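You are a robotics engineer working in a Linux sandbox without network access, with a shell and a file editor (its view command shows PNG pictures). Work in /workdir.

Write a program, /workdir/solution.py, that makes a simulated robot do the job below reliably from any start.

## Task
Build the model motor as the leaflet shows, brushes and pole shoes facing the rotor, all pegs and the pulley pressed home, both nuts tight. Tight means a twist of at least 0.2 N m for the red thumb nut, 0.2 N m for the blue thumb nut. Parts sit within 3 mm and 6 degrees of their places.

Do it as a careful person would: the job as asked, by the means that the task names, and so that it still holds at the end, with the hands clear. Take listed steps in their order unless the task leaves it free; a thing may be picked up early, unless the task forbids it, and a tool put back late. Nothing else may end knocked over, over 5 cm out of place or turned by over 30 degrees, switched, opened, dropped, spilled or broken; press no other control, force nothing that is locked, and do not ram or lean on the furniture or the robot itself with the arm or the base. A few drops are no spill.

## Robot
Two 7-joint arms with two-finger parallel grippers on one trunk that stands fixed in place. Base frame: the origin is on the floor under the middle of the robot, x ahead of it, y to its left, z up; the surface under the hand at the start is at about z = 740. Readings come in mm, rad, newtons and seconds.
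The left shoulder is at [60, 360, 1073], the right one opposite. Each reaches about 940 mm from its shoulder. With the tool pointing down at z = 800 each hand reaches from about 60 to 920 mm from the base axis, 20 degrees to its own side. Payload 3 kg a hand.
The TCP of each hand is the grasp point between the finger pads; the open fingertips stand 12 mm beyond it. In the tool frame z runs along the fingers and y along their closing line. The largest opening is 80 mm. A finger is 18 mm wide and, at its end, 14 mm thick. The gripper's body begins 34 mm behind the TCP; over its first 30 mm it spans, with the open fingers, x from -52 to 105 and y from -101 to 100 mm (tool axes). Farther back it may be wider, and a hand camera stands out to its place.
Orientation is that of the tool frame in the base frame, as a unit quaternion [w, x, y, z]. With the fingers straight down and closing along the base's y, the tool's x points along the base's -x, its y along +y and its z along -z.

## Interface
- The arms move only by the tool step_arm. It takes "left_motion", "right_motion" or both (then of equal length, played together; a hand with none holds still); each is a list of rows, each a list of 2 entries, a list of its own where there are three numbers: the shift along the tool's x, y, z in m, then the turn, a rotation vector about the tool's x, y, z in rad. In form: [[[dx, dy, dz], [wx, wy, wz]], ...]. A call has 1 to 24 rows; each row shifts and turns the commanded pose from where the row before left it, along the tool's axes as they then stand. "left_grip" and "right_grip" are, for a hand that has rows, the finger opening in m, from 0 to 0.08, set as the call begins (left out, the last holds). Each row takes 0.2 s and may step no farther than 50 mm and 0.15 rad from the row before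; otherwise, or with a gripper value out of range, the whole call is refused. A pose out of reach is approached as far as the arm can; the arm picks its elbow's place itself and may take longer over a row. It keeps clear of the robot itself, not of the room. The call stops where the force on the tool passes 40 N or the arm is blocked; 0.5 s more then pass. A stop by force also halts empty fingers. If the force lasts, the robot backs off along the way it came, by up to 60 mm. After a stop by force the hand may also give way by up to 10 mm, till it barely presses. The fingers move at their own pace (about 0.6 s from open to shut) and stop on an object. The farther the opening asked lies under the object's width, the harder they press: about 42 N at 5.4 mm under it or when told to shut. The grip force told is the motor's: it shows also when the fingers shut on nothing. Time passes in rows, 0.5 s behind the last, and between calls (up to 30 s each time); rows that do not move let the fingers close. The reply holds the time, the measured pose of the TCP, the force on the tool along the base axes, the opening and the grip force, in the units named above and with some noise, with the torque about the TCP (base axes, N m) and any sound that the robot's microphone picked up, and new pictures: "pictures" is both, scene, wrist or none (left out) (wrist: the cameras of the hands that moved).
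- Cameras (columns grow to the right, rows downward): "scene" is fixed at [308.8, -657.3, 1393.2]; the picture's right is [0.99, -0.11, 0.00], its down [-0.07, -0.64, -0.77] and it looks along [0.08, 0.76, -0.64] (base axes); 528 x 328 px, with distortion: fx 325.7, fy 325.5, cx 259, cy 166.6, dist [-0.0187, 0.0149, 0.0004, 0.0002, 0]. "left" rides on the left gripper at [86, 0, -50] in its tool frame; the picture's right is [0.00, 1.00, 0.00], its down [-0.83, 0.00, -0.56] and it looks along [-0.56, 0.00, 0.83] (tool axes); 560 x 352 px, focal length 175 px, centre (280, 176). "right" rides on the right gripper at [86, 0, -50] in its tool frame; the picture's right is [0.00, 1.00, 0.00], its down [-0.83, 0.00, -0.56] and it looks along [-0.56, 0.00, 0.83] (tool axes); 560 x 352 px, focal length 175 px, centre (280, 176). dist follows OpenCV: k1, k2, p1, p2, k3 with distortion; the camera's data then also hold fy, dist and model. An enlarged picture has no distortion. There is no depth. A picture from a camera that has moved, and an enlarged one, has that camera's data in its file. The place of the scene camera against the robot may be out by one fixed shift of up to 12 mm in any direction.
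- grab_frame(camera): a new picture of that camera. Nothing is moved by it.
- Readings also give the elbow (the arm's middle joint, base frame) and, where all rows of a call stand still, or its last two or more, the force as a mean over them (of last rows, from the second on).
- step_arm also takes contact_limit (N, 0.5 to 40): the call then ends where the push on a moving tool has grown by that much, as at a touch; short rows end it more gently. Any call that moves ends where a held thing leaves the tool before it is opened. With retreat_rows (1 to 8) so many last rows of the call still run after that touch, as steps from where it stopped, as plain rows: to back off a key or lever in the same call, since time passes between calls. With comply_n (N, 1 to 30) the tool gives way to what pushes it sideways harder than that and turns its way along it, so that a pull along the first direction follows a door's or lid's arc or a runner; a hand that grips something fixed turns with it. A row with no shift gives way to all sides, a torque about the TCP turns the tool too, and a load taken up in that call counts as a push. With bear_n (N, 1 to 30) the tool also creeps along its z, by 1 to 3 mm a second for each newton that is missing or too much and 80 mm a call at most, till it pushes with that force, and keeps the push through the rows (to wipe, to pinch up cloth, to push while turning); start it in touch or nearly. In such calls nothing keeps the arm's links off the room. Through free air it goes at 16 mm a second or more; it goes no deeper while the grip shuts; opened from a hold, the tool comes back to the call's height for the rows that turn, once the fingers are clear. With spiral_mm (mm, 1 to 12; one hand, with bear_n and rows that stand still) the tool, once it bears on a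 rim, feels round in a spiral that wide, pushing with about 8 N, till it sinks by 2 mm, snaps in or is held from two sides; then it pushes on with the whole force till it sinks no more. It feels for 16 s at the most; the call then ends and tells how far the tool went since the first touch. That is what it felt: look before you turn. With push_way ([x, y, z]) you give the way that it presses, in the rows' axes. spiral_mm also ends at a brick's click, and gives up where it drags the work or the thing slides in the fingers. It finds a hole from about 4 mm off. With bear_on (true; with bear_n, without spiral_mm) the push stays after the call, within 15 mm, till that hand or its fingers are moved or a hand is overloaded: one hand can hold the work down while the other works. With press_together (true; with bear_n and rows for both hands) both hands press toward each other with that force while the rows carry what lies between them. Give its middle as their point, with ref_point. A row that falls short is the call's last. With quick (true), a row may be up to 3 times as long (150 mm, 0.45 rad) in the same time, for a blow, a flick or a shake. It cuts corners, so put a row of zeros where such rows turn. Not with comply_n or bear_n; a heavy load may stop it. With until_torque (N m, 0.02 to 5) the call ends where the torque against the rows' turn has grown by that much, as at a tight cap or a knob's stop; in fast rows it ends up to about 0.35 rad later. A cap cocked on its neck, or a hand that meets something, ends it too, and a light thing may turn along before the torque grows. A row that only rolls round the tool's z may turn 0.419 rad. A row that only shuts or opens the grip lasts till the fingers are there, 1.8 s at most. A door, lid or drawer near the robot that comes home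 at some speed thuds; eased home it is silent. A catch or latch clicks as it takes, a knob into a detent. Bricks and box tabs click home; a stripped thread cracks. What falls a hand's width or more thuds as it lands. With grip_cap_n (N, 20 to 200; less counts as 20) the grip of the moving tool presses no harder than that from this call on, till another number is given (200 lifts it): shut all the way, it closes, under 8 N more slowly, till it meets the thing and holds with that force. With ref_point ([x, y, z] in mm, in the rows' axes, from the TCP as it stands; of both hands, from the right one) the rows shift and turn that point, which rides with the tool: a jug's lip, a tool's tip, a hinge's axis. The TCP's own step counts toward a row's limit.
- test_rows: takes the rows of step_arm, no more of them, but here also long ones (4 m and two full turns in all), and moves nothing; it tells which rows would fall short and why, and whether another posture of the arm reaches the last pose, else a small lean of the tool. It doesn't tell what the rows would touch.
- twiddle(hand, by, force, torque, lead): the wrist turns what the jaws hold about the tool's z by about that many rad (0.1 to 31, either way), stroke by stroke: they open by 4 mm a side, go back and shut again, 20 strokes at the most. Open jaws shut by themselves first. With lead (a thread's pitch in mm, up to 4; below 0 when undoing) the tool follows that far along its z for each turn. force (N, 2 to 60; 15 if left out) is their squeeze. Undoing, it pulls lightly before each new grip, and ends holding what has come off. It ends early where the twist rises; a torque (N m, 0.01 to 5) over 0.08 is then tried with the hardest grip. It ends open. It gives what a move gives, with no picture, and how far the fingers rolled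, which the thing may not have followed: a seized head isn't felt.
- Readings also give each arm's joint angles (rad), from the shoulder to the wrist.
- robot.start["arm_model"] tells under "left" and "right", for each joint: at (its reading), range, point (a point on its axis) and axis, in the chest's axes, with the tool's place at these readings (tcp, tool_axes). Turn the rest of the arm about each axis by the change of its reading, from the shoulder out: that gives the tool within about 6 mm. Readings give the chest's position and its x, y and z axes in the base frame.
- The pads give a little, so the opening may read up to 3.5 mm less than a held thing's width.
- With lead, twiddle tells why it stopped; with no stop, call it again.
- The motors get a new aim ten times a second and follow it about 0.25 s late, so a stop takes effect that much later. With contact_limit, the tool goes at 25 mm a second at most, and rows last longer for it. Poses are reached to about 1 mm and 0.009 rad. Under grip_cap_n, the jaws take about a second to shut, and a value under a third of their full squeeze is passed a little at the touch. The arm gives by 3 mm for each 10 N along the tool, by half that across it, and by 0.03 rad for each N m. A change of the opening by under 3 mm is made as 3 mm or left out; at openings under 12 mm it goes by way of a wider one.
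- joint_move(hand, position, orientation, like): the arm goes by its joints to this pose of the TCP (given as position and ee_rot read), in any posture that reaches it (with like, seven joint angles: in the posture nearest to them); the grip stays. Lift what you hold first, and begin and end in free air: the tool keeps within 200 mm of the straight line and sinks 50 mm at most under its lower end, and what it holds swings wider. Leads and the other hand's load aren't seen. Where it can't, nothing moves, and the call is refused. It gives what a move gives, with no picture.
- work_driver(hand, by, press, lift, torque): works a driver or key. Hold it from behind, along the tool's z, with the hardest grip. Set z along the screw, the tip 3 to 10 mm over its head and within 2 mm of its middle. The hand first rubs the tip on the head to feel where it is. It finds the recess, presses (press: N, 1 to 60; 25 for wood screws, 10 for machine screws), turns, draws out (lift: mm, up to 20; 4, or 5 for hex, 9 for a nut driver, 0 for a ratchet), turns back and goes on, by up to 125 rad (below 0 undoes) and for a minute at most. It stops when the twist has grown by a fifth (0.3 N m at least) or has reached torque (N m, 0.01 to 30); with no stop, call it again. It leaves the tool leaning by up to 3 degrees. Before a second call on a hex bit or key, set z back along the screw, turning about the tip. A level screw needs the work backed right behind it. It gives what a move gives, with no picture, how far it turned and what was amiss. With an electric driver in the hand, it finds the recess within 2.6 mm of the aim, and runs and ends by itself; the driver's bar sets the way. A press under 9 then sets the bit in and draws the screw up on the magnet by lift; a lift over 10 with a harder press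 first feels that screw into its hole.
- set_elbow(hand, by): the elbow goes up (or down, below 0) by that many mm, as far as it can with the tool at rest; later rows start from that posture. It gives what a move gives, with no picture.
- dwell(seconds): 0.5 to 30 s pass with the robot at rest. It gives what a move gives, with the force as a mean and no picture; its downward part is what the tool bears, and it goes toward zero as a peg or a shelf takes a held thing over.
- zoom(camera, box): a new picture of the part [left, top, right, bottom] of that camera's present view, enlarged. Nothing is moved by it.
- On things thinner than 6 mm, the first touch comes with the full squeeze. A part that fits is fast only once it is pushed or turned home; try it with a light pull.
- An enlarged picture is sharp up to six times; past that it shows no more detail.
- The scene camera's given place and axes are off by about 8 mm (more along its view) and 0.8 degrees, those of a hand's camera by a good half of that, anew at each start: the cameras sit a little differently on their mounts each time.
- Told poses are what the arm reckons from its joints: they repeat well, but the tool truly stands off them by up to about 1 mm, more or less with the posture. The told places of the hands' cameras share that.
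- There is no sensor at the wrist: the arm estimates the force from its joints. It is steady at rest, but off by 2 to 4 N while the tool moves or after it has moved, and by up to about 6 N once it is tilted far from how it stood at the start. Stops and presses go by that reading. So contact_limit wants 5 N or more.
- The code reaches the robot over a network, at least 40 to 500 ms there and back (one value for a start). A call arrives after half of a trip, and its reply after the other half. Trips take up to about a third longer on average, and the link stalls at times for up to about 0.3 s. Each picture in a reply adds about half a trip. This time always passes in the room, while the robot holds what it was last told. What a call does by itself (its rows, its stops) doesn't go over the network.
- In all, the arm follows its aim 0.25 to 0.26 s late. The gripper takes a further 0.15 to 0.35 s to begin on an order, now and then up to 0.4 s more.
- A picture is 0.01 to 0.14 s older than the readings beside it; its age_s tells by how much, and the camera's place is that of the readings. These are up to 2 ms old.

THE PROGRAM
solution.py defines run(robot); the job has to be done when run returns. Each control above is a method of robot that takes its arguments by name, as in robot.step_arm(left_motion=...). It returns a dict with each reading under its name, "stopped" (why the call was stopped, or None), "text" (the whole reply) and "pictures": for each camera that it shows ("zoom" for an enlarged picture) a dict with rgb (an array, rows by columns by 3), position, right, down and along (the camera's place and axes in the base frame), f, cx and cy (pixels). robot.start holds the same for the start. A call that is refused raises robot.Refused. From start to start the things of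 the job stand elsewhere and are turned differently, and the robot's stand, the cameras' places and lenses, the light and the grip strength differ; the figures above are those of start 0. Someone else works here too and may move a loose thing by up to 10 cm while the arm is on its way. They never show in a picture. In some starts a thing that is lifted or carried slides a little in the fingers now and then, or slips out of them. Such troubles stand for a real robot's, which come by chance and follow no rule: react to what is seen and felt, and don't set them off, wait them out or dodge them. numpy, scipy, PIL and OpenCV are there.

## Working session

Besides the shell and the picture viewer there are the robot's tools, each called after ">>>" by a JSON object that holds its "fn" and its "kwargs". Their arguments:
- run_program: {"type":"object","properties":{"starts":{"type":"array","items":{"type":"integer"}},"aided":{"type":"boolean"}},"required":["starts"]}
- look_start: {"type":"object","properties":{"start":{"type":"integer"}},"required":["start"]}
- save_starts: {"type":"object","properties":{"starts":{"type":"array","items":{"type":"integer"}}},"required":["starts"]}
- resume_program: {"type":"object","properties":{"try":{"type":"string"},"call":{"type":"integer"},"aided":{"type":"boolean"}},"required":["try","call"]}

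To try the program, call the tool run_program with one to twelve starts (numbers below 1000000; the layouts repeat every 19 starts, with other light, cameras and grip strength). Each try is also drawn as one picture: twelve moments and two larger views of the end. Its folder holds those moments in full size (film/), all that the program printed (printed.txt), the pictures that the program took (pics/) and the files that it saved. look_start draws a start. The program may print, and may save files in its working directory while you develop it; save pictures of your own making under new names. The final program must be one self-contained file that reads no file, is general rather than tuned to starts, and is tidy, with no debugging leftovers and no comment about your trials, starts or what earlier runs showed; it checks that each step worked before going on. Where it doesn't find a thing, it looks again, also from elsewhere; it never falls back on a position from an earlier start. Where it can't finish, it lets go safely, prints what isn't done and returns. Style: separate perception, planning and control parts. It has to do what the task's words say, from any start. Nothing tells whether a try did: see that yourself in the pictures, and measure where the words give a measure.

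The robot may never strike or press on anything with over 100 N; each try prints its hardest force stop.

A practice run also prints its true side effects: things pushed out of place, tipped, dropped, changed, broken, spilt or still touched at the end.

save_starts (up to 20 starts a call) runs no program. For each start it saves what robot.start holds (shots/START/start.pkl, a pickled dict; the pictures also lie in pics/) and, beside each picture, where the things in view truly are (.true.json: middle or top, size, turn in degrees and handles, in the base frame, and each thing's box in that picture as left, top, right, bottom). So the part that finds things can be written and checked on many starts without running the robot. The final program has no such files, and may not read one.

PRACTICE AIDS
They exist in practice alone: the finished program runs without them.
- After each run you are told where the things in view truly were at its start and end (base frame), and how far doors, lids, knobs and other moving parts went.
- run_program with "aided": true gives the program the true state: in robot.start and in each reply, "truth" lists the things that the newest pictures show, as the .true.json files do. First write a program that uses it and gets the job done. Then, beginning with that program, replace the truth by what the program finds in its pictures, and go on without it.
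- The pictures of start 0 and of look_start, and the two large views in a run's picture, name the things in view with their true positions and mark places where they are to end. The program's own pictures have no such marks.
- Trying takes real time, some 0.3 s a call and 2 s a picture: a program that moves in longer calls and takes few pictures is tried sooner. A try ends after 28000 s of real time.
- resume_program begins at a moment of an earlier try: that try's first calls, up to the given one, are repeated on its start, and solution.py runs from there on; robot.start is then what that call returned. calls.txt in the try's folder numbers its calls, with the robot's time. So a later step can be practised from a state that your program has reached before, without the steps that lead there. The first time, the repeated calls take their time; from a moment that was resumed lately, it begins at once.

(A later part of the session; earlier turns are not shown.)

```bash
cd /workdir; grep -n "def \|^[A-Z_]* = \|^class " src/f_planner.py; sed -n '/def limb_is_clear/,$p' src/f_planner.py; cat src/e_kinematics.py
```

```text
3:BODY_MARGIN = 4.0
4:LIMB_RADIUS = 70.0
5:TRUNK_RADIUS = 120.0
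6:JAW_PLAY = 8.0
7:LEAST_ROOM = 0.8
11:def hand_boxes(opening):
17:def room_for(boxes, tool, points, enough=8.0):
27:def room_along(boxes, tools, points):
36:def lowest_points(boxes, tool):
41:def clears_table(tool, opening):
46:def hands_apart(one, others):
57:def tilt_of(tool):
61:def cramp(room):
67:class Grasp:
76:    def opening(self):
79:    def moved(self, before=np.eye(4), back=0.0):
83:def kind_of(grasp, frame):
88:def pad_contact(shape, tool, width):
95:def grasps_of(part):
113:def most_upright(part, grasp, ups):
118:def leanings(part, grasp):
125:def restings(part, grasp, attitudes):
136:class Scene:
139:    def __init__(self):
146:    def things(self, *without):
150:    def bodies(self, *without):
153:    def cloud(self, near, reach, without):
159:    def loose(self, *without):
162:    def mounted(self):
165:    def seat_of(self, part):
168:    def motor(self):
176:    def pose_in_seat(self, part):
187:    def supposing(self, frames):
198:    def forget_motor(self):
202:    def move_base(self, frame):
209:class Stop:
218:    def tool(self):
222:def cheapest(candidates, complete, patience=25):
234:class Planner:
239:    def __init__(self, scene, kinematics):
246:    def other(side):
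249:    def limb_is_clear(self, side, joints):
256:    def posture(self, side, tool):
269:    def shun(self, side, tool):
273:    def stop(self, side, grasp, frame):
281:    def pick_options(self, part, skews=(0,)):
306:    def bracing(self):
313:    def may_place(self, part, side):
316:    def around_seat(self, part):
323:    def placing_cost(self, part, grasp, seat, cloud, held=False):
340:    def place_options(self, part):
348:    def placing(self, part, side, grasp):
356:        def complete(twin):
362:    def meeting(self, part, side, giving, taking):
379:        def complete(attitude):
393:    def limbs_apart(self, one, other):
397:    def within_reach(self, side, options, each):
411:    def homes(self, part, side, places, each):
414:    def regripping(self, part):
421:    def takeovers(part, giving, places):
433:    def handover(self, part, side, giving):
438:    def picking(self, part):
447:        def directly(side, grasp):
452:        def by_handover(stop, taking):
469:    def blocker(self, part, at_seat=True):
480:    def hindrance(self, part, plan):
482:        def distance(other):
485:        def succeeds_without(others):
497:    def best_of(self, picks, point):
502:    def lifting(self, part, skews=(0,)):
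506:    def righting(self, part):
514:    def gets_shut_in(self, part):
521:    def on_known_ground(self, points):
528:    def dragging(self, part):
543:        def change(share, length, way, yaw):
546:        def complete(*move):
567:    def free_spots(self, part):
585:    def laying(self, part, side, grasp, righted=False):
598:        def complete(frame):
609:    def sides_for(point):
615:    def boxes(opening, part=None, grasp=None):
625:    def in_free_air(tool, boxes, cloud, margin=18.0):
628:    def legs(self, side, start, end, is_free, depth):
643:    def way(self, side, joints, target, goal, boxes, cloud, headroom):
649:        def raised(at_end, rise):
653:        def is_free(posture, spare=0):
    def limb_is_clear(self, side, joints):
        limb = self.kinematics[side].limb(joints)
        rooms = [limb[:, 2].min() - TABLE - 60, np.linalg.norm(limb[:, :2], axis=1).min() - TRUNK_RADIUS]
        rooms += [thing.shape.depth(carry(inverse(thing.frame), limb)).min()
                  for thing in self.scene.fixtures if thing.corners[:, 2].max() > TABLE + 60]
        return min(rooms) > LIMB_RADIUS

    def posture(self, side, tool):
        """(strain, joints) of a sound posture that also lets the hand draw back and up, or None."""
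        key = side, *np.round(tool[:3, 3] / 2), *np.round(tool[:3, :3].ravel(), 2)
        if key not in self.postures:
            kinematics, self.postures[key] = self.kinematics[side], None
            aways = tool @ shift(z=-85), shift(z=75) @ tool
            joints = kinematics.posture(tool) if all(map(kinematics.may_reach, (tool, *aways))) else None
            if joints is not None and self.limb_is_clear(side, joints):
                drawn = [kinematics.solve(away, joints) for away in aways]
                if all(posture is not None for posture in drawn):
                    self.postures[key] = max(kinematics.strain(joints), 0.7 * max(map(kinematics.strain, drawn))), joints
        return self.postures[key]

    def shun(self, side, tool):
        """Notes a pose at which an arm had no success, so that further plans rather take others."""
        self.shunned.append((side, tool))

    def stop(self, side, grasp, frame):
        tool = frame @ grasp.tool
        posture = self.posture(side, tool)
        if posture is None or posture[0] > 6:
            return None
        failures = sum(by == side and np.all(np.less(gap(tool, place), (100, 20))) for by, place in self.shunned)
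        return Stop(side, grasp, frame, posture[1], posture[0] + 4 * failures)

    def pick_options(self, part, skews=(0,)):
        """(cost, grasp, frame) for the ways of taking a part from where it lies.

        With a skew (degrees) the jaws come at it askance, and turn it to that frame as they shut.
        """
        options = []
        for twin, grasp, skew in itertools.product(part.twins, grasps_of(part), skews):
            grasp, frame = grasp.moved(twin), part.frame
            if skew:
                frame = frame @ grasp.tool @ turn("x", skew) @ inverse(grasp.tool)
            tool = frame @ grasp.tool
            if tilt_of(tool) < 46 and clears_table(tool, grasp.opening):
                lever = np.linalg.norm(frame[:2, :3] @ (grasp.contact - part.shape.centre))
                options.append((grasp.cost + (tilt_of(tool) / 25) ** 2 + lever / 20 + abs(skew) / 4, grasp, frame))
        cloud = self.scene.cloud(part.middle, 250, part)
        roomy, counts = [], collections.Counter()
        for cost, grasp, frame in sorted(options, key=first):
            if counts[kind_of(grasp, frame)] < 70:
                room = room_along(hand_boxes(grasp.opening), [frame @ grasp.tool @ shift(z=-back)
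                                                              for back in (0, 14, 35, 60, 85)], cloud)
                if room > LEAST_ROOM:
                    roomy.append((cost + cramp(room), grasp, frame))
                    counts[kind_of(grasp, frame)] += 1
        return roomy

    def bracing(self):
        """The Stop at which a hand holds the far post against the push on the pulley."""
        post = self.scene.parts[0]
        side = "left" if self.scene.base.frame[1, 0] < 0 else "right"
        grasp = Grasp(frame_from((0, 0, 41), Y, -Z), 48, np.array([0.0, 0.0, 37.0]))
        return self.stop(side, grasp, self.scene.seat_of(post))

    def may_place(self, part, side):
        return not part.goes_on_sideways or side != self.bracing().side

    def around_seat(self, part):
        """Points on what the hand must keep off while it brings a part home."""
        cloud = self.scene.cloud(self.scene.seat_of(part)[:3, 3], 250, part)
        if part.goes_on_sideways:
            cloud = np.vstack([cloud, carry(self.bracing().tool, hand_shape(56).cloud)])
        return cloud

    def placing_cost(self, part, grasp, seat, cloud, held=False):
        """What it costs to bring a part home with this grasp, or None if the hand does not fit.

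        A grasp that is only planned must leave more to spare than one that is already held.
        """
        tool, limit = seat @ grasp.tool, 48 if held else 36
        if tilt_of(tool) > (limit / 4 if part.fit == "screwed" else limit) or not clears_table(tool, grasp.opening):
            return None
        on_the_way = (tool, pose(-part.travel * seat[:3, :3] @ part.way) @ tool, tool @ shift(z=-15))
        room = room_along(hand_boxes(grasp.opening - 2 * held), on_the_way, cloud)
        if room < LEAST_ROOM:
            return None
        lever = np.linalg.norm(np.cross(grasp.contact - part.shape.centre, part.way))
        eye = carry(inverse(self.scene.base.frame) @ tool, NOMINAL_MOUNT[:3, 3])
        unseen = part.seat[2, 3] == 0 and eye[1] * np.sign(part.seat[1, 3]) < 0
        return 1.5 * grasp.cost + (tilt_of(tool) / 18) ** 2 + lever / 10 + cramp(room) + 2 * unseen

    def place_options(self, part):
        """(cost, grasp, seat) for the ways of bringing a part home."""
        seat, cloud = self.scene.seat_of(part), self.around_seat(part)
        options = [(self.placing_cost(part, grasp.moved(twin), seat, cloud), grasp.moved(twin), seat)
                   for twin, grasp in itertools.product(part.twins, grasps_of(part))
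                   if (seat @ twin @ grasp.tool)[2, 2] < -0.8]
        return [option for option in options if option[0] is not None]

    def placing(self, part, side, grasp):
        """The best Stop at which an arm brings the part home as it holds it, or None."""
        firm = np.sum(pad_contact(part.shape, grasp.tool, grasp.width)[:, 2] < 8) >= 2
        if not self.may_place(part, side) or not (firm or part.fit == "loose"):
            return None
        seat, cloud = self.scene.seat_of(part), self.around_seat(part)
        costs = [(self.placing_cost(part, grasp.moved(twin), seat, cloud, True), twin) for twin in part.twins]

        def complete(twin):
            stop = self.stop(side, grasp, seat @ twin)
            return stop and (stop.cost, stop)

        return cheapest([pair for pair in costs if pair[0] is not None], complete)[1]

    def meeting(self, part, side, giving, taking):
        """Stops of the giving and the taking arm at which they can both hold the part, or None."""
        grasps = {side: giving, self.other(side): taking}
        left, right = grasps["left"].tool[:3, 2], grasps["right"].tool[:3, 2]
        facing = left @ right < -0.8
        across = unit(right - left + 1e-3 * grasps["left"].tool[:3, 0])
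        down = giving.tool[:3, 0] if left @ right < -0.99 else left + right
        level = frame_from((0, 0, 0), across, across * (across @ down) - down)
        level = inverse(pose((giving.contact + taking.contact) / 2) @ level)
        base = self.scene.base.middle
        spots = [(np.clip(base[0], 430, 500), np.clip(base[1] + y, -130, 130)) for y in (-170, 170)]
        spots.sort(key=lambda spot: -abs(spot[1] - base[1]))
        rolls = range(-180, 180, 45) if facing else (-50, -25, 0, 25, 50)
        candidates = [((roll / 60) ** 2 * (not facing) + (yaw / 50) ** 2, turn("z", yaw) @ turn("y", roll) @ level)
                      for roll in rolls for yaw in (-35, 0, 35)]
        cloud = self.scene.cloud(np.r_[spots[0], TABLE + 100], 330, part)

        def complete(attitude):
            for height in (100, 130, 165, 210):
                frame = shift(*spots[0], TABLE + height) @ attitude
                if all(self.in_free_air(frame @ grasp.tool, self.boxes(grasp.opening, part, grasp), cloud)
                       for grasp in grasps.values()):
                    stops = [self.stop(name, grasp, frame) for name, grasp in grasps.items()]
                    if all(stops) and self.limbs_apart(*stops):
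                        return stops[0].cost + stops[1].cost + height / 200, stops
                    if height > 140:
                        break
            return None

        return cheapest(candidates, complete, 6)

    def limbs_apart(self, one, other):
        limbs = [self.kinematics[stop.side].limb(stop.joints) for stop in (one, other)]
        return np.linalg.norm(limbs[0][:, None] - limbs[1], axis=2).min() > 2 * LIMB_RADIUS + 15

    def within_reach(self, side, options, each):
        """(cost, Stop) for the cheapest (cost, grasp, frame) options that an arm reaches; so many for each width."""
        stops, families, failed, kept = [], set(), collections.Counter(), collections.Counter()
        for cost, grasp, frame in sorted(options, key=first):
            if kept[grasp.width] < each and failed[kind_of(grasp, frame)] < 40 and grasp.family not in families:
                stop = self.stop(side, grasp, frame)
                if stop:
                    stops.append((cost + stop.cost, stop))
                    kept[grasp.width] += 1
                    families.update([grasp.family] if stop.cost < 0.5 else [])
                else:
                    failed[kind_of(grasp, frame)] += 1
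        return stops

    def homes(self, part, side, places, each):
        return self.within_reach(side, places, each) if self.may_place(part, side) else []

    def regripping(self, part):
        """The Stop at which to take hold of a part again that stands on its seat, or None."""
        places = [(cost, grasp, part.frame) for cost, grasp, _ in self.place_options(part)]
        return min((pair for side in self.kinematics for pair in self.homes(part, side, places, 6)),
                   key=first, default=(0, None))[1]

    @staticmethod
    def takeovers(part, giving, places):
        """(cost, grasp) for second hands that fit beside the first and can bring the part to one of the places."""
        options = [(cost, stop.grasp.moved(twin)) for cost, stop in places for twin in part.twins]
        options = [(cost, grasp) for cost, grasp in options if grasp.tool[:3, 2] @ giving.tool[:3, 2] < 0.6][:600]
        rooms = np.full(len(options), 9.0)
        for one, other in ((0, 0), (0, 18), (0, 45), (18, 0), (45, 0)):
            live = np.flatnonzero(rooms > 1.5)
            if len(live):
                rooms[live] = np.minimum(rooms[live], hands_apart(
                    giving.moved(back=one), [options[k][1].moved(back=other) for k in live]))
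        return sorted(((cost + cramp(room), grasp) for (cost, grasp), room in zip(options, rooms) if room > 1.5), key=first)

    def handover(self, part, side, giving):
        """The giving and the taking Stop for passing a held part to a hand that can bring it home, or None."""
        places = self.homes(part, self.other(side), self.place_options(part), 60)
        return cheapest(self.takeovers(part, giving, places), functools.partial(self.meeting, part, side, giving), 8)[1]

    def picking(self, part):
        """The Stop at which to take a part so that it can be brought home, or None."""
        picks, places = self.pick_options(part), self.place_options(part)
        if not picks or not places:
            return None
        families = collections.defaultdict(list)
        for option in sorted(places, key=first):
            families[option[1].family].append(option)

        def directly(side, grasp):
            stop, options = self.stop(side, grasp, part.frame), families[grasp.family]
            lasts = self.homes(part, side, options, 6) if stop else []
            return (stop.cost + min(lasts, key=first)[0] - options[0][0], stop) if lasts else None

        def by_handover(stop, taking):
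            cost, stops = self.meeting(part, stop.side, stop.grasp, taking)
< truncated lines 292-337 >
..._for(point)
                    for cost, stop in self.within_reach(side, picks, 8)), key=first, default=(0, None))[1]

    def lifting(self, part, skews=(0,)):
        """The Stop at which to take a part just to lay it elsewhere, or None."""
        return self.best_of(self.pick_options(part, skews), part.middle)

    def righting(self, part):
        """The Stop at which to take a part that has fallen over, so that it can be set right again; or None."""
        if max((part.frame @ twin)[2, :3] @ part.rests[0][0] for twin in part.twins) > 0.9:
            return None
        picks = [(cost + min(map(first, restings(part, grasp, leanings(part, grasp)))), grasp, frame)
                 for cost, grasp, frame in self.pick_options(part)]
        return self.best_of([pick for pick in picks if pick[0] < 16], part.middle)

    def gets_shut_in(self, part):
        """Whether no hand will get at a part once the parts before it stand on the base."""
        place = self.scene.parts.index(part)
        frames = {other: self.scene.seat_of(other) if k < place else None for k, other in enumerate(self.scene.parts)}
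        with self.scene.supposing({**frames, part: part.frame}):
            return self.lifting(part) is None

    def on_known_ground(self, points):
        """Which points lie amid the places where things have been seen to lie."""
        seen = [thing.middle[:2] for thing in self.scene.things(*self.scene.fixtures)]
        self.ground = np.unique(np.vstack([self.ground, np.round(seen)]), axis=0)
        border = ConvexHull(self.ground).equations
        return (points[..., :2] @ border[:, :2].T + border[:, 2]).max(axis=-1) < 6

    def dragging(self, part):
        """(Stop, last tool pose) for sliding a part under the fingertips to where it can be taken, or None."""
        start, outline = part.frame, part.cloud
        centre = carry(start, part.shape.centre)
        top = outline[np.linalg.norm(outline[:, :2] - centre[:2], axis=1) < 14, 2].max()
        cloud = self.scene.cloud(centre, 380, part)
        beside = KDTree(cloud[cloud[:, 2] > outline[:, 2].min() + 1])
        least = min(beside.query(outline[::3])[0].min() - 1, 4)
        span = part.span if abs(start[2, 2]) > 0.99 else 0.0
        presses = [frame_from((*centre[:2], top), turn("z", yaw)[:3, :3] @ (start[:3, 1] if span else X), -Z)
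                   @ turn("y", lean) @ shift(x, 0, -12)
                   for x, lean in ((0, 0), (-3, 0), (3, 0), (9, 20), (-9, -20))
                   for yaw in range(0, 360, 180 if span else 15)]
        presses.sort(key=lambda tool: -room_for(hand_boxes(round(span)), tool, cloud, 5))

        def change(share, length, way, yaw):
            return pose(centre + share * length * turn("z", way)[:3, 0]) @ turn("z", share * yaw) @ pose(-centre)

        def complete(*move):
            path = [change(share, *move) for share in np.linspace(0, 1, 3 + int(move[0] + abs(move[2])) // 10)]
            if not self.on_known_ground(carry(path[-1], centre)) or any(
                    beside.query(carry(step, outline[::3]), distance_upper_bound=5)[0].min() < least for step in path):
                return None
            for share in (0.7, 1):
                with self.scene.supposing({part: change(share, *move) @ start}):
                    if self.lifting(part) is None:
                        return None
            for tool, (_, side) in itertools.product(presses[:24], sorted(self.sides_for(centre))):
                if room_along(hand_boxes(round(span)), [step @ tool for step in [shift(z=40), *path]], cloud) > 2:
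                    stop = self.stop(side, Grasp(inverse(start) @ tool, span, np.zeros(3)), start)
                    if stop and self.kinematics[side].solve(path[-1] @ tool, stop.joints) is not None:
                        return 0.0, (stop, path[-1] @ tool)
            return None

        yaws = (0, 45, -45, 80, -80) if span else (0,)
        moves = itertools.product((0, 20, 35, 55, 80, 110, 150, 200), range(0, 360, 30), yaws)
        return cheapest([(length / 30 + abs(yaw) / 60, length, way, yaw) for length, way, yaw in moves
                         if length or (yaw and not way)], complete, 60)[1]

    def free_spots(self, part):
        """(cost, point) of spots with room for a part: on the holders, or on the table amid the job's things."""
        things = self.scene.things(part)
        spots = np.mgrid[250:760:15, -560:560:15, TABLE:TABLE + 1].reshape(3, -1).T
        levels = [spots[self.on_known_ground(spots - 20 * X)]]
        tops = [(x, y, HOLDER_HEIGHT) for x in (-12, 0, 12) for y in (-25, 0, 25)]
        levels += [carry(holder.frame, tops) for holder in self.scene.holders if holder.frame is not None]
        cloud, found = np.vstack([thing.cloud[::3] for thing in things]), []
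        tall = KDTree(np.vstack([cloud[cloud[:, 2] > TABLE + 65, :2], (0, 0)]))
        for spots in levels:
            room = KDTree(cloud[cloud[:, 2] > spots[0, 2] + 1.5, :2]).query(spots[:, :2])[0] - min(part.shape.radius, 55)
            away = np.linalg.norm(spots - part.middle, axis=1)
            costs = np.maximum(35 - room, 0) / 8 + away / 200 + 2 * (away < 70)
            costs += np.abs(spots[:, 0] - 480) / 150 + np.maximum(np.abs(spots[:, 1]) - 330, 0) / 100
            costs += np.maximum(140 - tall.query(spots[:, :2])[0], 0) / 15
            found += [(costs[k], spots[k]) for k in np.argsort(costs) if room[k] > 5][:4]
        return found

    def laying(self, part, side, grasp, righted=False):
        """The Stop at which an arm lays a held part on a free spot, or None.

        It is laid on any face that it rests on or, if it is to be righted, the way it usually lies.
        """
        attitudes = leanings(part, grasp) if righted else [
            (0, attitude) for attitude in most_upright(part, grasp, part.shape.stable_ups or [Z])[:2]]
        poses = restings(part, grasp, attitudes + [(20 if righted else 12, pose(rotation=part.frame[:3, :3]))])
        candidates = [(cost + more, pose(spot) @ turn("z", yaw) @ resting)
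                      for cost, spot in self.free_spots(part) for more, resting in poses for yaw in range(0, 360, 45)]
        finished = [carry(self.scene.seat_of(other), other.shape.cloud[::3]) for other in self.scene.parts
                    if self.scene.base.frame is not None]

        def complete(frame):
            tool = frame @ grasp.tool
            cloud = np.vstack([self.scene.cloud(tool[:3, 3], 250, part), *finished])
            cloud = cloud[cloud[:, 2] > carry(frame, part.shape.corners)[:, 2].min() + 1.5]
            room = room_along(self.boxes(grasp.opening, part, grasp), (tool, shift(z=25) @ tool), cloud)
            stop = self.stop(side, grasp, frame) if room > 4 else None
            return stop and (stop.cost, stop)

        return cheapest(candidates, complete, 40)[1]

    @staticmethod
    def sides_for(point):
        """(cost, side) of the arms that may work at a point."""
        return [(max(-sign * point[1], 0) / 150, side) for side, sign in (("left", 1), ("right", -1))
                if sign * point[1] > -470]

    @staticmethod
    def boxes(opening, part=None, grasp=None):
        """The hand's boxes, with one more for a part that it holds."""
        middles, halves = hand_boxes(round(opening))
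        if part is None:
            return middles, halves
        corners = carry(inverse(grasp.tool), part.shape.corners)
        low, high = corners.min(axis=0), corners.max(axis=0)
        return np.vstack([middles, (low + high) / 2]), np.vstack([halves, (high - low) / 2])

    @staticmethod
    def in_free_air(tool, boxes, cloud, margin=18.0):
        return lowest_points(boxes, tool).min() > TABLE + 45 and room_for(boxes, tool, cloud, margin) >= margin

    def legs(self, side, start, end, is_free, depth):
        """Postures that lead from one posture to another, bent up and outwards at most depth times over; or None."""
        kinematics = self.kinematics[side]
        if all(map(is_free, np.linspace(start, end, 14)[1:-1])):
            return kinematics.legs(start, end)
        first_tool, tool, last_tool = (kinematics.forward(joints)[0] for joints in np.linspace(start, end, 3))
        tool[2, 3] = max(tool[2, 3], (first_tool[2, 3] + last_tool[2, 3]) / 2)
        for outwards, rise in ((0, 20), (0, 60), (60, 30), (0, 110), (120, 60), (0, 180)) if depth else ():
            middle = kinematics.solve(pose(outwards * unit(tool[:3, 3] * (1, 1, 0)) + rise * UP) @ tool, (start + end) / 2)
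            if middle is not None and is_free(middle, 15):
                there = self.legs(side, start, middle, is_free, depth - 1)
                onwards = there and self.legs(side, middle, end, is_free, depth - 1)
                return onwards and there + onwards
        return None

    def way(self, side, joints, target, goal, boxes, cloud, headroom):
        """How far to rise before a move by the joints, and its postures up to one over the target; or None."""
        kinematics = self.kinematics[side]
        here = kinematics.forward(joints)[0]

        @functools.lru_cache(maxsize=None)
        def raised(at_end, rise):
            tool = shift(z=rise) @ (target if at_end else here)
            return kinematics.solve(tool, goal if at_end else joints) if self.in_free_air(tool, boxes, cloud) else None

        def is_free(posture, spare=0):
            tool = shift(z=-8 - headroom - spare) @ kinematics.forward(posture)[0]
            return self.in_free_air(tool, boxes, cloud) and self.limb_is_clear(side, posture)

        choices = itertools.product((0, 30, 65, 110, 170, 250), (0, 30, 65, 110, 170, 250), (0, 3))
        for before, after, depth in sorted(choices, key=lambda choice: choice[0] + choice[1] + max(choice) + 60 * choice[2]):
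            start, end = raised(False, before), raised(True, after)
            if start is not None and end is not None and (legs := self.legs(side, start, end, is_free, depth)):
                return before, legs
        return None


# ======================================================================================
# Planning: the arms' reach, and the room that the hands need
# ======================================================================================

class Kinematics:
    """Forward and inverse kinematics of one arm in the base frame."""

    def __init__(self, model, chest):
        self.zero = np.array(model["at"])
        self.low, self.high = np.array(model["range"]).T
        self.points = carry(chest, model["point"])
        self.axes = unit(model["axis"]) @ chest[:3, :3].T
        self.tool = chest @ frame_from(model["tcp"], *model["tool_axes"][1:])
        self.cross = np.array([np.cross(np.eye(3), axis) for axis in self.axes])
        self.cross_twice = self.cross @ self.cross

    def forward(self, joints):
        """The tool's pose, a point on each joint's axis, and the Jacobian (in m and rad)."""
        angles = (joints - self.zero)[:, None, None]
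        turns = np.eye(3) + np.sin(angles) * self.cross + (1 - np.cos(angles)) * self.cross_twice
        rotation, offset = np.eye(3), np.zeros(3)
        points, axes = np.empty((7, 3)), np.empty((7, 3))
        for k in range(7):
            points[k], axes[k] = rotation @ self.points[k] + offset, rotation @ self.axes[k]
            rotation = rotation @ turns[k]
            offset = points[k] - rotation @ self.points[k]
        tool = pose(offset, rotation) @ self.tool
        return tool, points, np.vstack([np.cross(axes, tool[:3, 3] - points).T / 1000, axes.T])

    def may_reach(self, tool):
        """A quick test: whether the wrist would be neither too near to the shoulder nor too far from it."""
        return 210 < np.linalg.norm(carry(tool, (0, 0, -207)) - self.points[0]) < 815

    def limb(self, joints):
        """Points along the forearm, from the elbow to the wrist."""
        elbow, wrist = self.forward(joints)[1][[3, 5]]
        return np.linspace(elbow, wrist, 6)

    def strain(self, joints):
        """Grows as joints near their ends, the elbow swings out or the arm stretches."""
        room = np.minimum(joints - self.low, self.high - joints)
        near_end = np.maximum(np.array([0.7, 0.6, 0.7, 0.35, 0.7, 0.5, 0.6]) - room, 0)
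        return 12 * np.sum(near_end ** 2) + 0.5 * joints[2] ** 2 + 4 * max(1.0 - joints[3], 0) ** 2

    def solve(self, target, seed, relax=False, rounds=40):
        """Joints that reach the target from a seed, or None; relax also lets the elbow find its ease."""
        joints = np.array(seed, float)
        for count in range(rounds):
            tool, _, jacobian = self.forward(joints)
            swing = cv2.Rodrigues(target[:3, :3] @ tool[:3, :3].T)[0][:, 0]
            error = np.r_[(target[:3, 3] - tool[:3, 3]) / 1000, swing]
            step = jacobian.T @ np.linalg.solve(jacobian @ jacobian.T + 1e-4 * np.eye(6), error)
            slide = 0.0
            if relax and count < rounds - 6:
                free = np.linalg.svd(jacobian)[2][-1]
                before, here, after = (self.strain(joints + step + k * free) for k in (-0.1, 0, 0.1))
                slide = np.clip(0.05 * (before - after) / max(before - 2 * here + after, 0.01), -0.25, 0.25)
                step = step + slide * free
            if np.abs(error).max() < 3e-4 and abs(slide) < 0.02:
                return joints
            joints = np.clip(joints + step / max(np.abs(step).max() / 0.5, 1), self.low + 0.03, self.high - 0.03)
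        return None

    def legs(self, start, end):
        """The postures that cut a move by the joints into legs on which the tool keeps near a straight line."""
        path = np.array([self.forward(joints)[0][:3, 3] for joints in np.linspace(start, end, 9)])
        line = np.linspace(path[0], path[-1], 9)
        if np.linalg.norm(path - line, axis=1).max() < 120 and path[:, 2].min() > line[:, 2].min() - 25:
            return [end]
        return self.legs(start, (start + end) / 2) + self.legs((start + end) / 2, end)

    def posture(self, target):
        """The most comfortable elbow-up posture for a pose, or None."""
        found = []
        for roll, wrist in ((0.0, -0.8), (0.9, -0.8), (-0.9, -0.8)):
            reach = target[:3, 3] - 100 * target[:3, 2] - self.points[0]
            seed = np.array([np.arctan2(reach[1], reach[0]) * np.sign(self.axes[0, 2]), 0.1, 0, 2.1, roll, 0.9, wrist])
            tool = self.forward(seed)[0]
            swing = rotation_of(np.cross(target[:3, 2], tool[:3, 2])) @ target[:3, :3]
            about = np.arctan2(swing[:, 0] @ tool[:3, 1], swing[:, 0] @ tool[:3, 0])
            seed[6] += about * np.sign(self.axes[6] @ self.tool[:3, 2])
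            joints = self.solve(target, np.clip(seed, self.low + 0.1, self.high - 0.1), relax=True)
            if joints is not None:
                found.append(joints)
                if self.strain(joints) < 0.5:
                    break
        return min(found, key=self.strain, default=None)
```

```bash
cd /workdir; cat src/j_fitter.py
```

```text
# ======================================================================================
# Control: picking parts up, passing them on and bringing them home
# ======================================================================================

TOUCH = 7.0
PULL = 9.0
HOVER = 6.0
PITCH = 1.0
NUT_GRIP = 15.5
TIGHTENING = 0.35
TIGHT = 0.23


class Fitter:
    """The skills that handle one part."""

    def __init__(self, scene, mover, lookout):
        self.scene, self.mover, self.planner, self.lookout = scene, mover, mover.planner, lookout

    def close_on(self, arm, part, grasp, slack=0.0):
        """Shuts the jaws and checks by their width that they have the part."""
        arm.set_opening(0)
        if not -4.5 < arm.width - grasp.width < 1.5 + slack:
            arm.set_opening(max(grasp.opening, arm.width + JAW_PLAY))
            arm.glide(arm.aim @ shift(z=-45), stride=15)
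            return False
        tool = inverse(part.frame) @ arm.tool
        tool = tool @ shift(y=(inverse(tool) @ grasp.tool)[1, 3])
        arm.load = Load(part, Grasp(tool, grasp.width, grasp.contact, grasp.cost), arm.width)
        return True

    def let_go(self, arm, back=45.0):
        opening, arm.load = arm.load.grasp.opening, None
        arm.set_opening(opening)
        arm.glide(arm.aim @ shift(z=-15), arm.aim @ shift(z=-back), stride=12)

    @staticmethod
    def lose_sight_of(thing, why):
        thing.forget()
        return Trouble(f"the {thing.name} {why}")

    def approach(self, part, stop, opening):
        """Brings a hand to 40 mm short of a grasp, looking at the part twice on the way."""
        arm, views, in_part = self.mover.take_turn(stop.side), [], inverse(part.frame) @ stop.tool
        self.mover.travel(arm, stop.tool @ shift(z=-85), stop.joints, opening)
        if not self.lookout.close_look(arm, part, views):
            raise self.lose_sight_of(part, "is not where it was seen")
        self.mover.expect_free(arm, arm.glide(part.frame @ in_part @ shift(z=-40), stride=20))
        if not self.lookout.close_look(arm, part, views):
            raise self.lose_sight_of(part, "has moved")
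        return arm

    @staticmethod
    def reach_in(arm, tool, opening=None):
        """Feels its way to a grasp; draws back and gives False if something is in the way."""
        start = arm.aim
        arm.glide(tool @ shift(z=-16), tool, stride=5, opening=opening, contact_limit=TOUCH)
        if gap(arm.tool, tool)[0] > 3:
            arm.glide(start, stride=15)
            return False
        return True

    def grip(self, part, stop):
        grasp, skew = stop.grasp, inverse(part.frame) @ stop.frame
        slack = gap(skew, np.eye(4))[1] / 4
        arm = self.approach(part, stop, grasp.opening + slack)
        part.frame = part.frame @ skew
        tool = part.frame @ grasp.tool
        tool = shift(z=max(TABLE + 1.2 - lowest_points(hand_boxes(grasp.opening), tool).min(), 0)) @ tool
        if not self.reach_in(arm, tool) or not self.close_on(arm, part, grasp, slack):
            self.planner.shun(arm.side, tool)
            raise self.lose_sight_of(part, "could not be gripped as planned")
        return arm

    def pick(self, part, stop):
        arm = self.grip(part, stop)
        start = arm.aim
        if arm.glide(shift(z=12) @ start, stride=4, contact_limit=16)["stopped"]:
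            arm.glide(start, stride=4, contact_limit=16)
            self.let_go(arm)
            raise self.lose_sight_of(part, "is caught on something")
        self.mover.expect_free(arm, arm.glide(shift(z=45) @ start, stride=10))
        self.lookout.check_load(arm)
        return arm

    def drag(self, part, stop, end):
        """Slides a part over the table under the fingertips."""
        change = end @ inverse(stop.tool)
        arm = self.approach(part, stop, stop.grasp.width)
        tool = part.frame @ stop.grasp.tool
        arm.glide(shift(z=8) @ tool, shift(z=-4) @ tool, stride=4, contact_limit=TOUCH)
        arm.bear(-UP, 10, 2)
        arm.glide(change @ arm.aim, stride=6, bear_n=10, push_way=arm.own_way(-UP))
        arm.glide(shift(z=50) @ arm.aim, stride=15)
        part.frame = change @ part.frame
        if not self.lookout.close_look(arm, part, []):
            part.forget()

    def hand_over(self, giver, giving, taking):
        part, taker, grasp, views = giver.load.part, giver.other, taking.grasp, []
        self.mover.travel(giver, giving.tool, giving.joints)
        if self.lookout.check_load(giver):
            return giver
        self.mover.travel(taker, part.frame @ grasp.tool @ shift(z=-70), taking.joints, grasp.opening)
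        offset = np.eye(4)
        for back in (35, 0):
            held = part.frame
            part.frame = offset @ held
            if not self.lookout.close_look(taker, part, views, (1.5, 1.5, 1.5, 0.7, 0.7, 0.7)):
                taker.glide(taker.aim @ shift(z=-40), stride=20)
                raise Trouble(f"the {taker.side} hand does not see the {part.name}")
            seen, offset = part.frame, part.frame @ inverse(held)
            taker.glide(seen @ grasp.tool @ shift(z=-back), stride=5, contact_limit=TOUCH)
        part.frame = seen
        if gap(taker.tool, seen @ grasp.tool)[0] > 3:
            taker.glide(taker.aim @ shift(z=-60), stride=15)
            raise Trouble(f"the {taker.side} hand could not reach the {part.name}")
        if not self.close_on(taker, part, grasp):
            raise Trouble(f"the {taker.side} hand did not grip the {part.name}")
        self.let_go(giver, 60)
        self.lookout.check_load(taker)
        return taker

    def lay_down(self, arm, righted=False):
        """Lays the held part on a free spot."""
        part = arm.load.part
        stop = self.planner.laying(part, arm.side, arm.load.grasp, righted)
        if stop is None:
            raise Trouble(f"there is no place for the {part.name}")
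        self.mover.take_turn(arm.side)
        self.mover.travel(arm, shift(z=70) @ stop.tool, stop.joints)
        self.set_down(arm, stop.tool)
        if not self.lookout.close_look(arm, part, []):
            part.forget()

    def set_down(self, arm, tool=None):
        """Lowers the held part till it touches, at the tool pose or else straight below, and lets go."""
        tool = shift(z=TABLE - arm.load.part.corners[:, 2].min()) @ arm.aim if tool is None else tool
        if not arm.glide(shift(z=15) @ tool, stride=5, contact_limit=TOUCH)["stopped"]:
            arm.glide(shift(z=-3) @ tool, stride=2.5, contact_limit=TOUCH)
        self.let_go(arm)

    @contextlib.contextmanager
    def braced_for(self, part):
        """Has the other hand hold the motor while a part is pushed on sideways."""
        if not part.goes_on_sideways:
            yield
            return
        stop, post = self.planner.bracing(), self.scene.parts[0]
        arm = self.mover.arms[stop.side]
        self.mover.travel(arm, stop.tool @ shift(z=-50), stop.joints, stop.grasp.opening)
        if not self.lookout.check_motor(arm, post, []) or not self.reach_in(arm, self.planner.bracing().tool):
            raise Trouble("the motor cannot be held")
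        try:
            arm.set_opening(0)
            if abs(arm.width - stop.grasp.width) > 4:
                raise Trouble("the motor was not gripped")
            yield
        finally:
            arm.set_opening(stop.grasp.opening + 6)
            arm.glide(arm.aim @ shift(z=-60), stride=15)

    def bring_home(self, arm, stop):
        """Brings the held part onto its seat and lets go. False if things have shifted and it needs a new plan."""
        part, scene, views = arm.load.part, self.scene, []
        twin = inverse(scene.seat_of(part)) @ stop.frame

        def tool_at(out):
            return scene.seat_of(part) @ pose(-out * part.way) @ twin @ arm.load.grasp.tool

        def all_in_place():
            if self.lookout.check_load(arm):
                return False
            if self.lookout.check_motor(arm, part, views):
                return True
            arm.glide(shift(z=40) @ arm.aim, stride=15)
            raise Displaced("the motor is not where it was seen")

        hover, part.fast = part.travel + HOVER, False
        self.mover.take_turn(arm.side)
        self.mover.travel(arm, shift(z=40) @ tool_at(hover), stop.joints)
        if not all_in_place():
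            return False
        with self.braced_for(part):
            arm.glide(shift(z=38) @ tool_at(hover), tool_at(hover), stride=5, contact_limit=TOUCH)
            if not all_in_place():
                return False
            self.enter(arm, tool_at(hover - 2), tool_at(0))
            if not part.fast:
                self.finish(arm, tool_at(0))
            self.let_go(arm, 40)
        return True

    def enter(self, arm, start, home):
        """Starts a part into its seat, feeling round for it if it stands on the rim."""
        part = arm.load.part
        way = self.scene.seat_of(part)[:3, :3] @ part.way
        pressed = part.fit == "pressed"

        def on_the_rim():
            entered = part.travel - (home[:3, 3] - arm.tool[:3, 3]) @ way
            return not part.fast and entered < part.bite

        arm.glide(start, pose((7 - part.travel) * way) @ home, stride=2, contact_limit=14 if pressed else TOUCH)
        if on_the_rim() and part.fit == "screwed":
            arm.bear(way, 5)
        if on_the_rim():
            arm.bear(way, 15 if pressed else 8, spiral_mm=2 if part.goes_on_sideways else 4)
        if on_the_rim() and self.draw_out(arm, start):
            arm.load.misses += 1
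            arm.glide(shift(z=30) @ start, stride=6)
            raise Trouble(f"the {part.name} does not go in")

    def draw_out(self, arm, clear):
        """Pulls lightly on a part in its seat, to a tool pose. True if it comes; one that holds is left as it was."""
        part = arm.load.part
        way, pull = self.scene.seat_of(part)[:3, :3] @ part.way, PULL + part.weight
        arm.settle()
        start, at_rest = arm.aim, arm.force
        if arm.glide(clear, stride=2, contact_limit=pull)["stopped"] or (arm.force - at_rest) @ way > pull - 2.5:
            arm.glide(start, stride=2, contact_limit=pull + TOUCH)
            return False
        return True

    def finish(self, arm, home):
        """Takes a part that has entered the rest of the way, as its fit asks."""
        part = arm.load.part
        way = self.scene.seat_of(part)[:3, :3] @ part.way
        home = pose(((home[:3, 3] - arm.aim[:3, 3]) @ way) * way) @ arm.aim
        if part.fit == "loose":
            arm.glide(pose(3 * way) @ home, stride=2.5, contact_limit=TOUCH + 2)
        elif part.fit == "pressed":
            self.press(arm, home, way)
        else:
            self.screw(arm, home, way)

    def press(self, arm, home, way):
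        """Presses ever harder till the part snaps home, giving way sideways so that the push stays straight."""
        part, give, aside = arm.load.part, arm.give(way), np.zeros(3)
        for overshoot, stride in ((7, 1.5), (11, 1.5), (15, 1.5), (17, 4), (20, 6)):
            arm.push(pose(aside + overshoot * give / (give @ way)) @ home, way, stride)
            if part.fast:
                break
            aside += arm.relief(way)
        else:
            home = self.rock(arm, arm.at_present_depth(home, way), aside, way)
        arm.glide(arm.at_present_depth(home, way), stride=3)

    def rock(self, arm, stuck, aside, way):
        """Rocks a wedged part about its foot under a firm push, till it snaps home. Gives the tool's last lean."""
        part, give = arm.load.part, arm.give(way)
        seat = self.scene.seat_of(part)
        foot = frame_from(seat[:3, 3], seat[:3, 1], way)
        for degrees in (1.5, 3):
            leans = [foot @ turn(axis, sign * degrees) @ inverse(foot) @ stuck for sign in (1, -1) for axis in "xy"]
            for tool, force, stride in [(lean, 28, 1.5) for lean in leans] + [(stuck, 46, 6)]:
                arm.push(pose(aside + force / STIFFNESS * give) @ tool, way, stride)
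                if part.fast:
                    return tool
        return stuck

    def screw(self, arm, home, way):
        """Runs a nut down its stud till it bears the twist, keeping the fingertips well over the bridge."""
        part = arm.load.part
        foot = home[:3, 3] + ((self.scene.seat_of(part)[:3, 3] - home[:3, 3]) @ way) * way

        def go_to(height):
            arm.glide(pose(foot - height * way, arm.tool[:3, :3]), stride=1.5, contact_limit=TOUCH)

        arm.bear(way, 5)
        if (foot - arm.tool[:3, 3]) @ way < NUT_GRIP + 2:
            arm.set_opening(arm.load.grasp.opening)
            go_to(NUT_GRIP + 4)
        stalls = 0
        for lead, force in [(PITCH, 15)] + 5 * [(0.01, 28)]:
            reply = arm.call("twiddle", hand=arm.side, by=31, force=force, torque=TIGHTENING, lead=lead)
            arm.aim = arm.tool
            if arm.width < arm.load.width / 2:
                self.let_go(arm)
                raise self.lose_sight_of(part, "has come off its stud")
            go_to(NUT_GRIP)
            stalls += "twist" in reply["text"]
            part.fast = self.twist_borne(arm, way) > (TIGHT if stalls > 1 else TIGHT + 0.08)
            if part.fast:
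                return
            go_to(NUT_GRIP + 1)

    @staticmethod
    def twist_borne(arm, way):
        """Grips a nut hard, turns it a little further, lets go, and gives the twist with which it resisted."""
        def twist_after(degrees):
            arm.glide(arm.aim @ turn("z", degrees))
            return -arm.moment @ way

        arm.set_opening(0)
        loaded = [twist_after(degrees) for degrees in (3, 2, 2)]
        arm.set_opening(arm.load.grasp.opening)
        return np.median(loaded) - np.mean([twist_after(0) for _ in range(3)])

    def take_in_seat(self, part):
        """Takes hold of a part that is not yet home in its seat, and draws it out to be put in afresh.

        A nut, and a part that holds against the pull, is finished where it is and let go.
        """
        part.frame = self.scene.pose_in_seat(part)
        stop = self.planner.regripping(part)
        if stop is None:
            raise Trouble(f"no hand can get at the {part.name}")
        arm, seat = self.grip(part, stop), self.scene.seat_of(part)
        clear = pose(-(part.travel + 2) * seat[:3, :3] @ part.way) @ arm.aim
        with self.braced_for(part):
            if part.fit == "screwed" or not self.draw_out(arm, clear):
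                has_snapped, part.fast = part.fast and part.fit == "pressed", False
                self.finish(arm, seat @ stop.grasp.tool)
                part.fast |= has_snapped
                self.let_go(arm, 40)
        return arm
```

```bash
cd /workdir; cat src/k_job.py
```

```text
# ======================================================================================
# The job
# ======================================================================================

ATTEMPTS = 8
HOME = {"loose": 1.5, "screwed": 1.5, "pressed": 2.5}
SNUG = 0.8
SKEWS = (-10, -5, 5, 10)


class Job:
    """Mounts the parts in the order of the leaflet."""

    def __init__(self, robot):
        self.scene = Scene()
        self.mover = Mover(robot, self.scene)
        self.planner = self.mover.planner
        self.lookout = Lookout(self.scene, self.mover)
        self.fitter = Fitter(self.scene, self.mover, self.lookout)

    def loaded_arm(self):
        return next((arm for arm in self.mover.arms.values() if arm.load), None)

    def put_aside(self, part, depth=3):
        """Lays a part elsewhere or, if no hand can take it where it lies, does something about that."""
        planner, fitter = self.planner, self.fitter
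        other = planner.blocker(part, False) if depth else None
        if other is None:
            if stop := planner.lifting(part) or planner.lifting(part, SKEWS):
                return fitter.lay_down(fitter.pick(part, stop))
            if drag := planner.dragging(part):
                return fitter.drag(part, *drag)
            other = depth and (planner.hindrance(part, planner.lifting) or planner.hindrance(part, planner.dragging))
        if not other:
            self.lookout.reconsider(part)
            raise Trouble(f"no hand can take the {part.name}")
        return self.put_aside(other, depth - 1)

    def get_ready(self, part=None):
        """Empties the hands of anything but the part, and makes sure of the base's place."""
        self.lookout.locate(self.scene.base)
        arm = self.loaded_arm()
        if arm and arm.load.part is not part:
            self.fitter.lay_down(arm)

    def clear_ground(self):
        """Moves the parts that the growing motor would shut in."""
        for part in self.scene.parts:
            for _ in range(6):
                try:
                    self.get_ready()
                    if part.last_seen is not None:
                        self.lookout.locate(part)
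                    if part.frame is None or not self.planner.gets_shut_in(part):
                        break
                    self.put_aside(part)
                except Trouble as trouble:
                    print(trouble)

    def fetch(self, part):
        """Clears the way for a part, rights it if need be, and picks it up."""
        planner, fitter = self.planner, self.fitter
        for _ in range(5):
            self.lookout.locate(part)
            if other := planner.blocker(part):
                self.put_aside(other)
            elif stop := planner.picking(part):
                return fitter.pick(part, stop)
            elif other := planner.hindrance(part, planner.picking):
                self.put_aside(other)
            elif stop := planner.righting(part):
                fitter.lay_down(fitter.pick(part, stop), righted=True)
            else:
                self.put_aside(part)
        raise Trouble(f"the way for the {part.name} is not clear")

    def deliver(self, arm):
        """Brings a held part home, by way of the other hand if need be."""
        part = arm.load.part
        for _ in range(7):
            if arm.load.in_doubt or arm.load.misses > 1:
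                break
            stop = self.planner.placing(part, arm.side, arm.load.grasp)
            stops = None if stop else self.planner.handover(part, arm.side, arm.load.grasp)
            if stop:
                if self.fitter.bring_home(arm, stop):
                    return arm
            elif stops:
                arm = self.fitter.hand_over(arm, *stops)
            else:
                break
        self.fitter.lay_down(arm)
        raise Trouble(f"the {part.name} has to be taken afresh")

    def attempt(self, part):
        """One go at a part from whatever state it is in. True if it is home."""
        self.get_ready(part)
        arm = self.loaded_arm()
        if arm is None:
            self.lookout.locate(part)
            arm = self.fetch(part) if self.scene.pose_in_seat(part) is None else self.fitter.take_in_seat(part)
        pressed_again = arm.load is None and part.fit == "pressed"
        if arm.load:
            arm = self.deliver(arm)
        proud = self.lookout.check_seating(arm, part)
        if proud is None and self.scene.pose_in_seat(part) is not None:
            part.forget()
        if proud is None:
            raise Trouble(f"the {part.name} is not on its seat")
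        if pressed_again and not part.fast and proud < SNUG:
            part.fast = self.lookout.is_flush(part)
        return proud < HOME[part.fit] and (part.fast or part.fit == "loose")

    def mount(self, part):
        self.planner.shunned.clear()
        for _ in range(ATTEMPTS):
            try:
                part.mounted = self.attempt(part)
            except Displaced as trouble:
                print(trouble)
                self.scene.forget_motor()
            except Trouble as trouble:
                print(trouble)
            if part.mounted:
                return True
        return False

    def go_over(self, part):
        """Looks again at a part that was home, and counts it as not mounted if it has risen since."""
        part.mounted = False
        for _ in range(3):
            try:
                self.get_ready()
                part.mounted = self.lookout.is_flush(part)
                return
            except Trouble as trouble:
                print(trouble)

    def build(self):
        self.lookout.first_survey()
        self.clear_ground()
        while part := next((part for part in self.scene.parts if not part.mounted), None):
            if not self.mount(part):
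                return
            for other in part.levers:
                self.go_over(other)

    def wind_up(self):
        """Leaves nothing in the hands, and takes them clear of the work."""
        for arm in self.mover.arms.values():
            for step in (self.fitter.lay_down, self.fitter.set_down):
                with contextlib.suppress(Trouble):
                    if arm.load:
                        step(arm)
        for arm in self.mover.arms.values():
            with contextlib.suppress(Trouble):
                self.mover.park(arm)

    def run(self):
        try:
            self.build()
        except Trouble as trouble:
            print(trouble)
        finally:
            self.wind_up()
            left_over = [part.name for part in self.scene.parts if not part.mounted]
            print("not done: " + ", ".join(left_over) if left_over else "the motor is built")


def run(robot):
    Job(robot).run()
```

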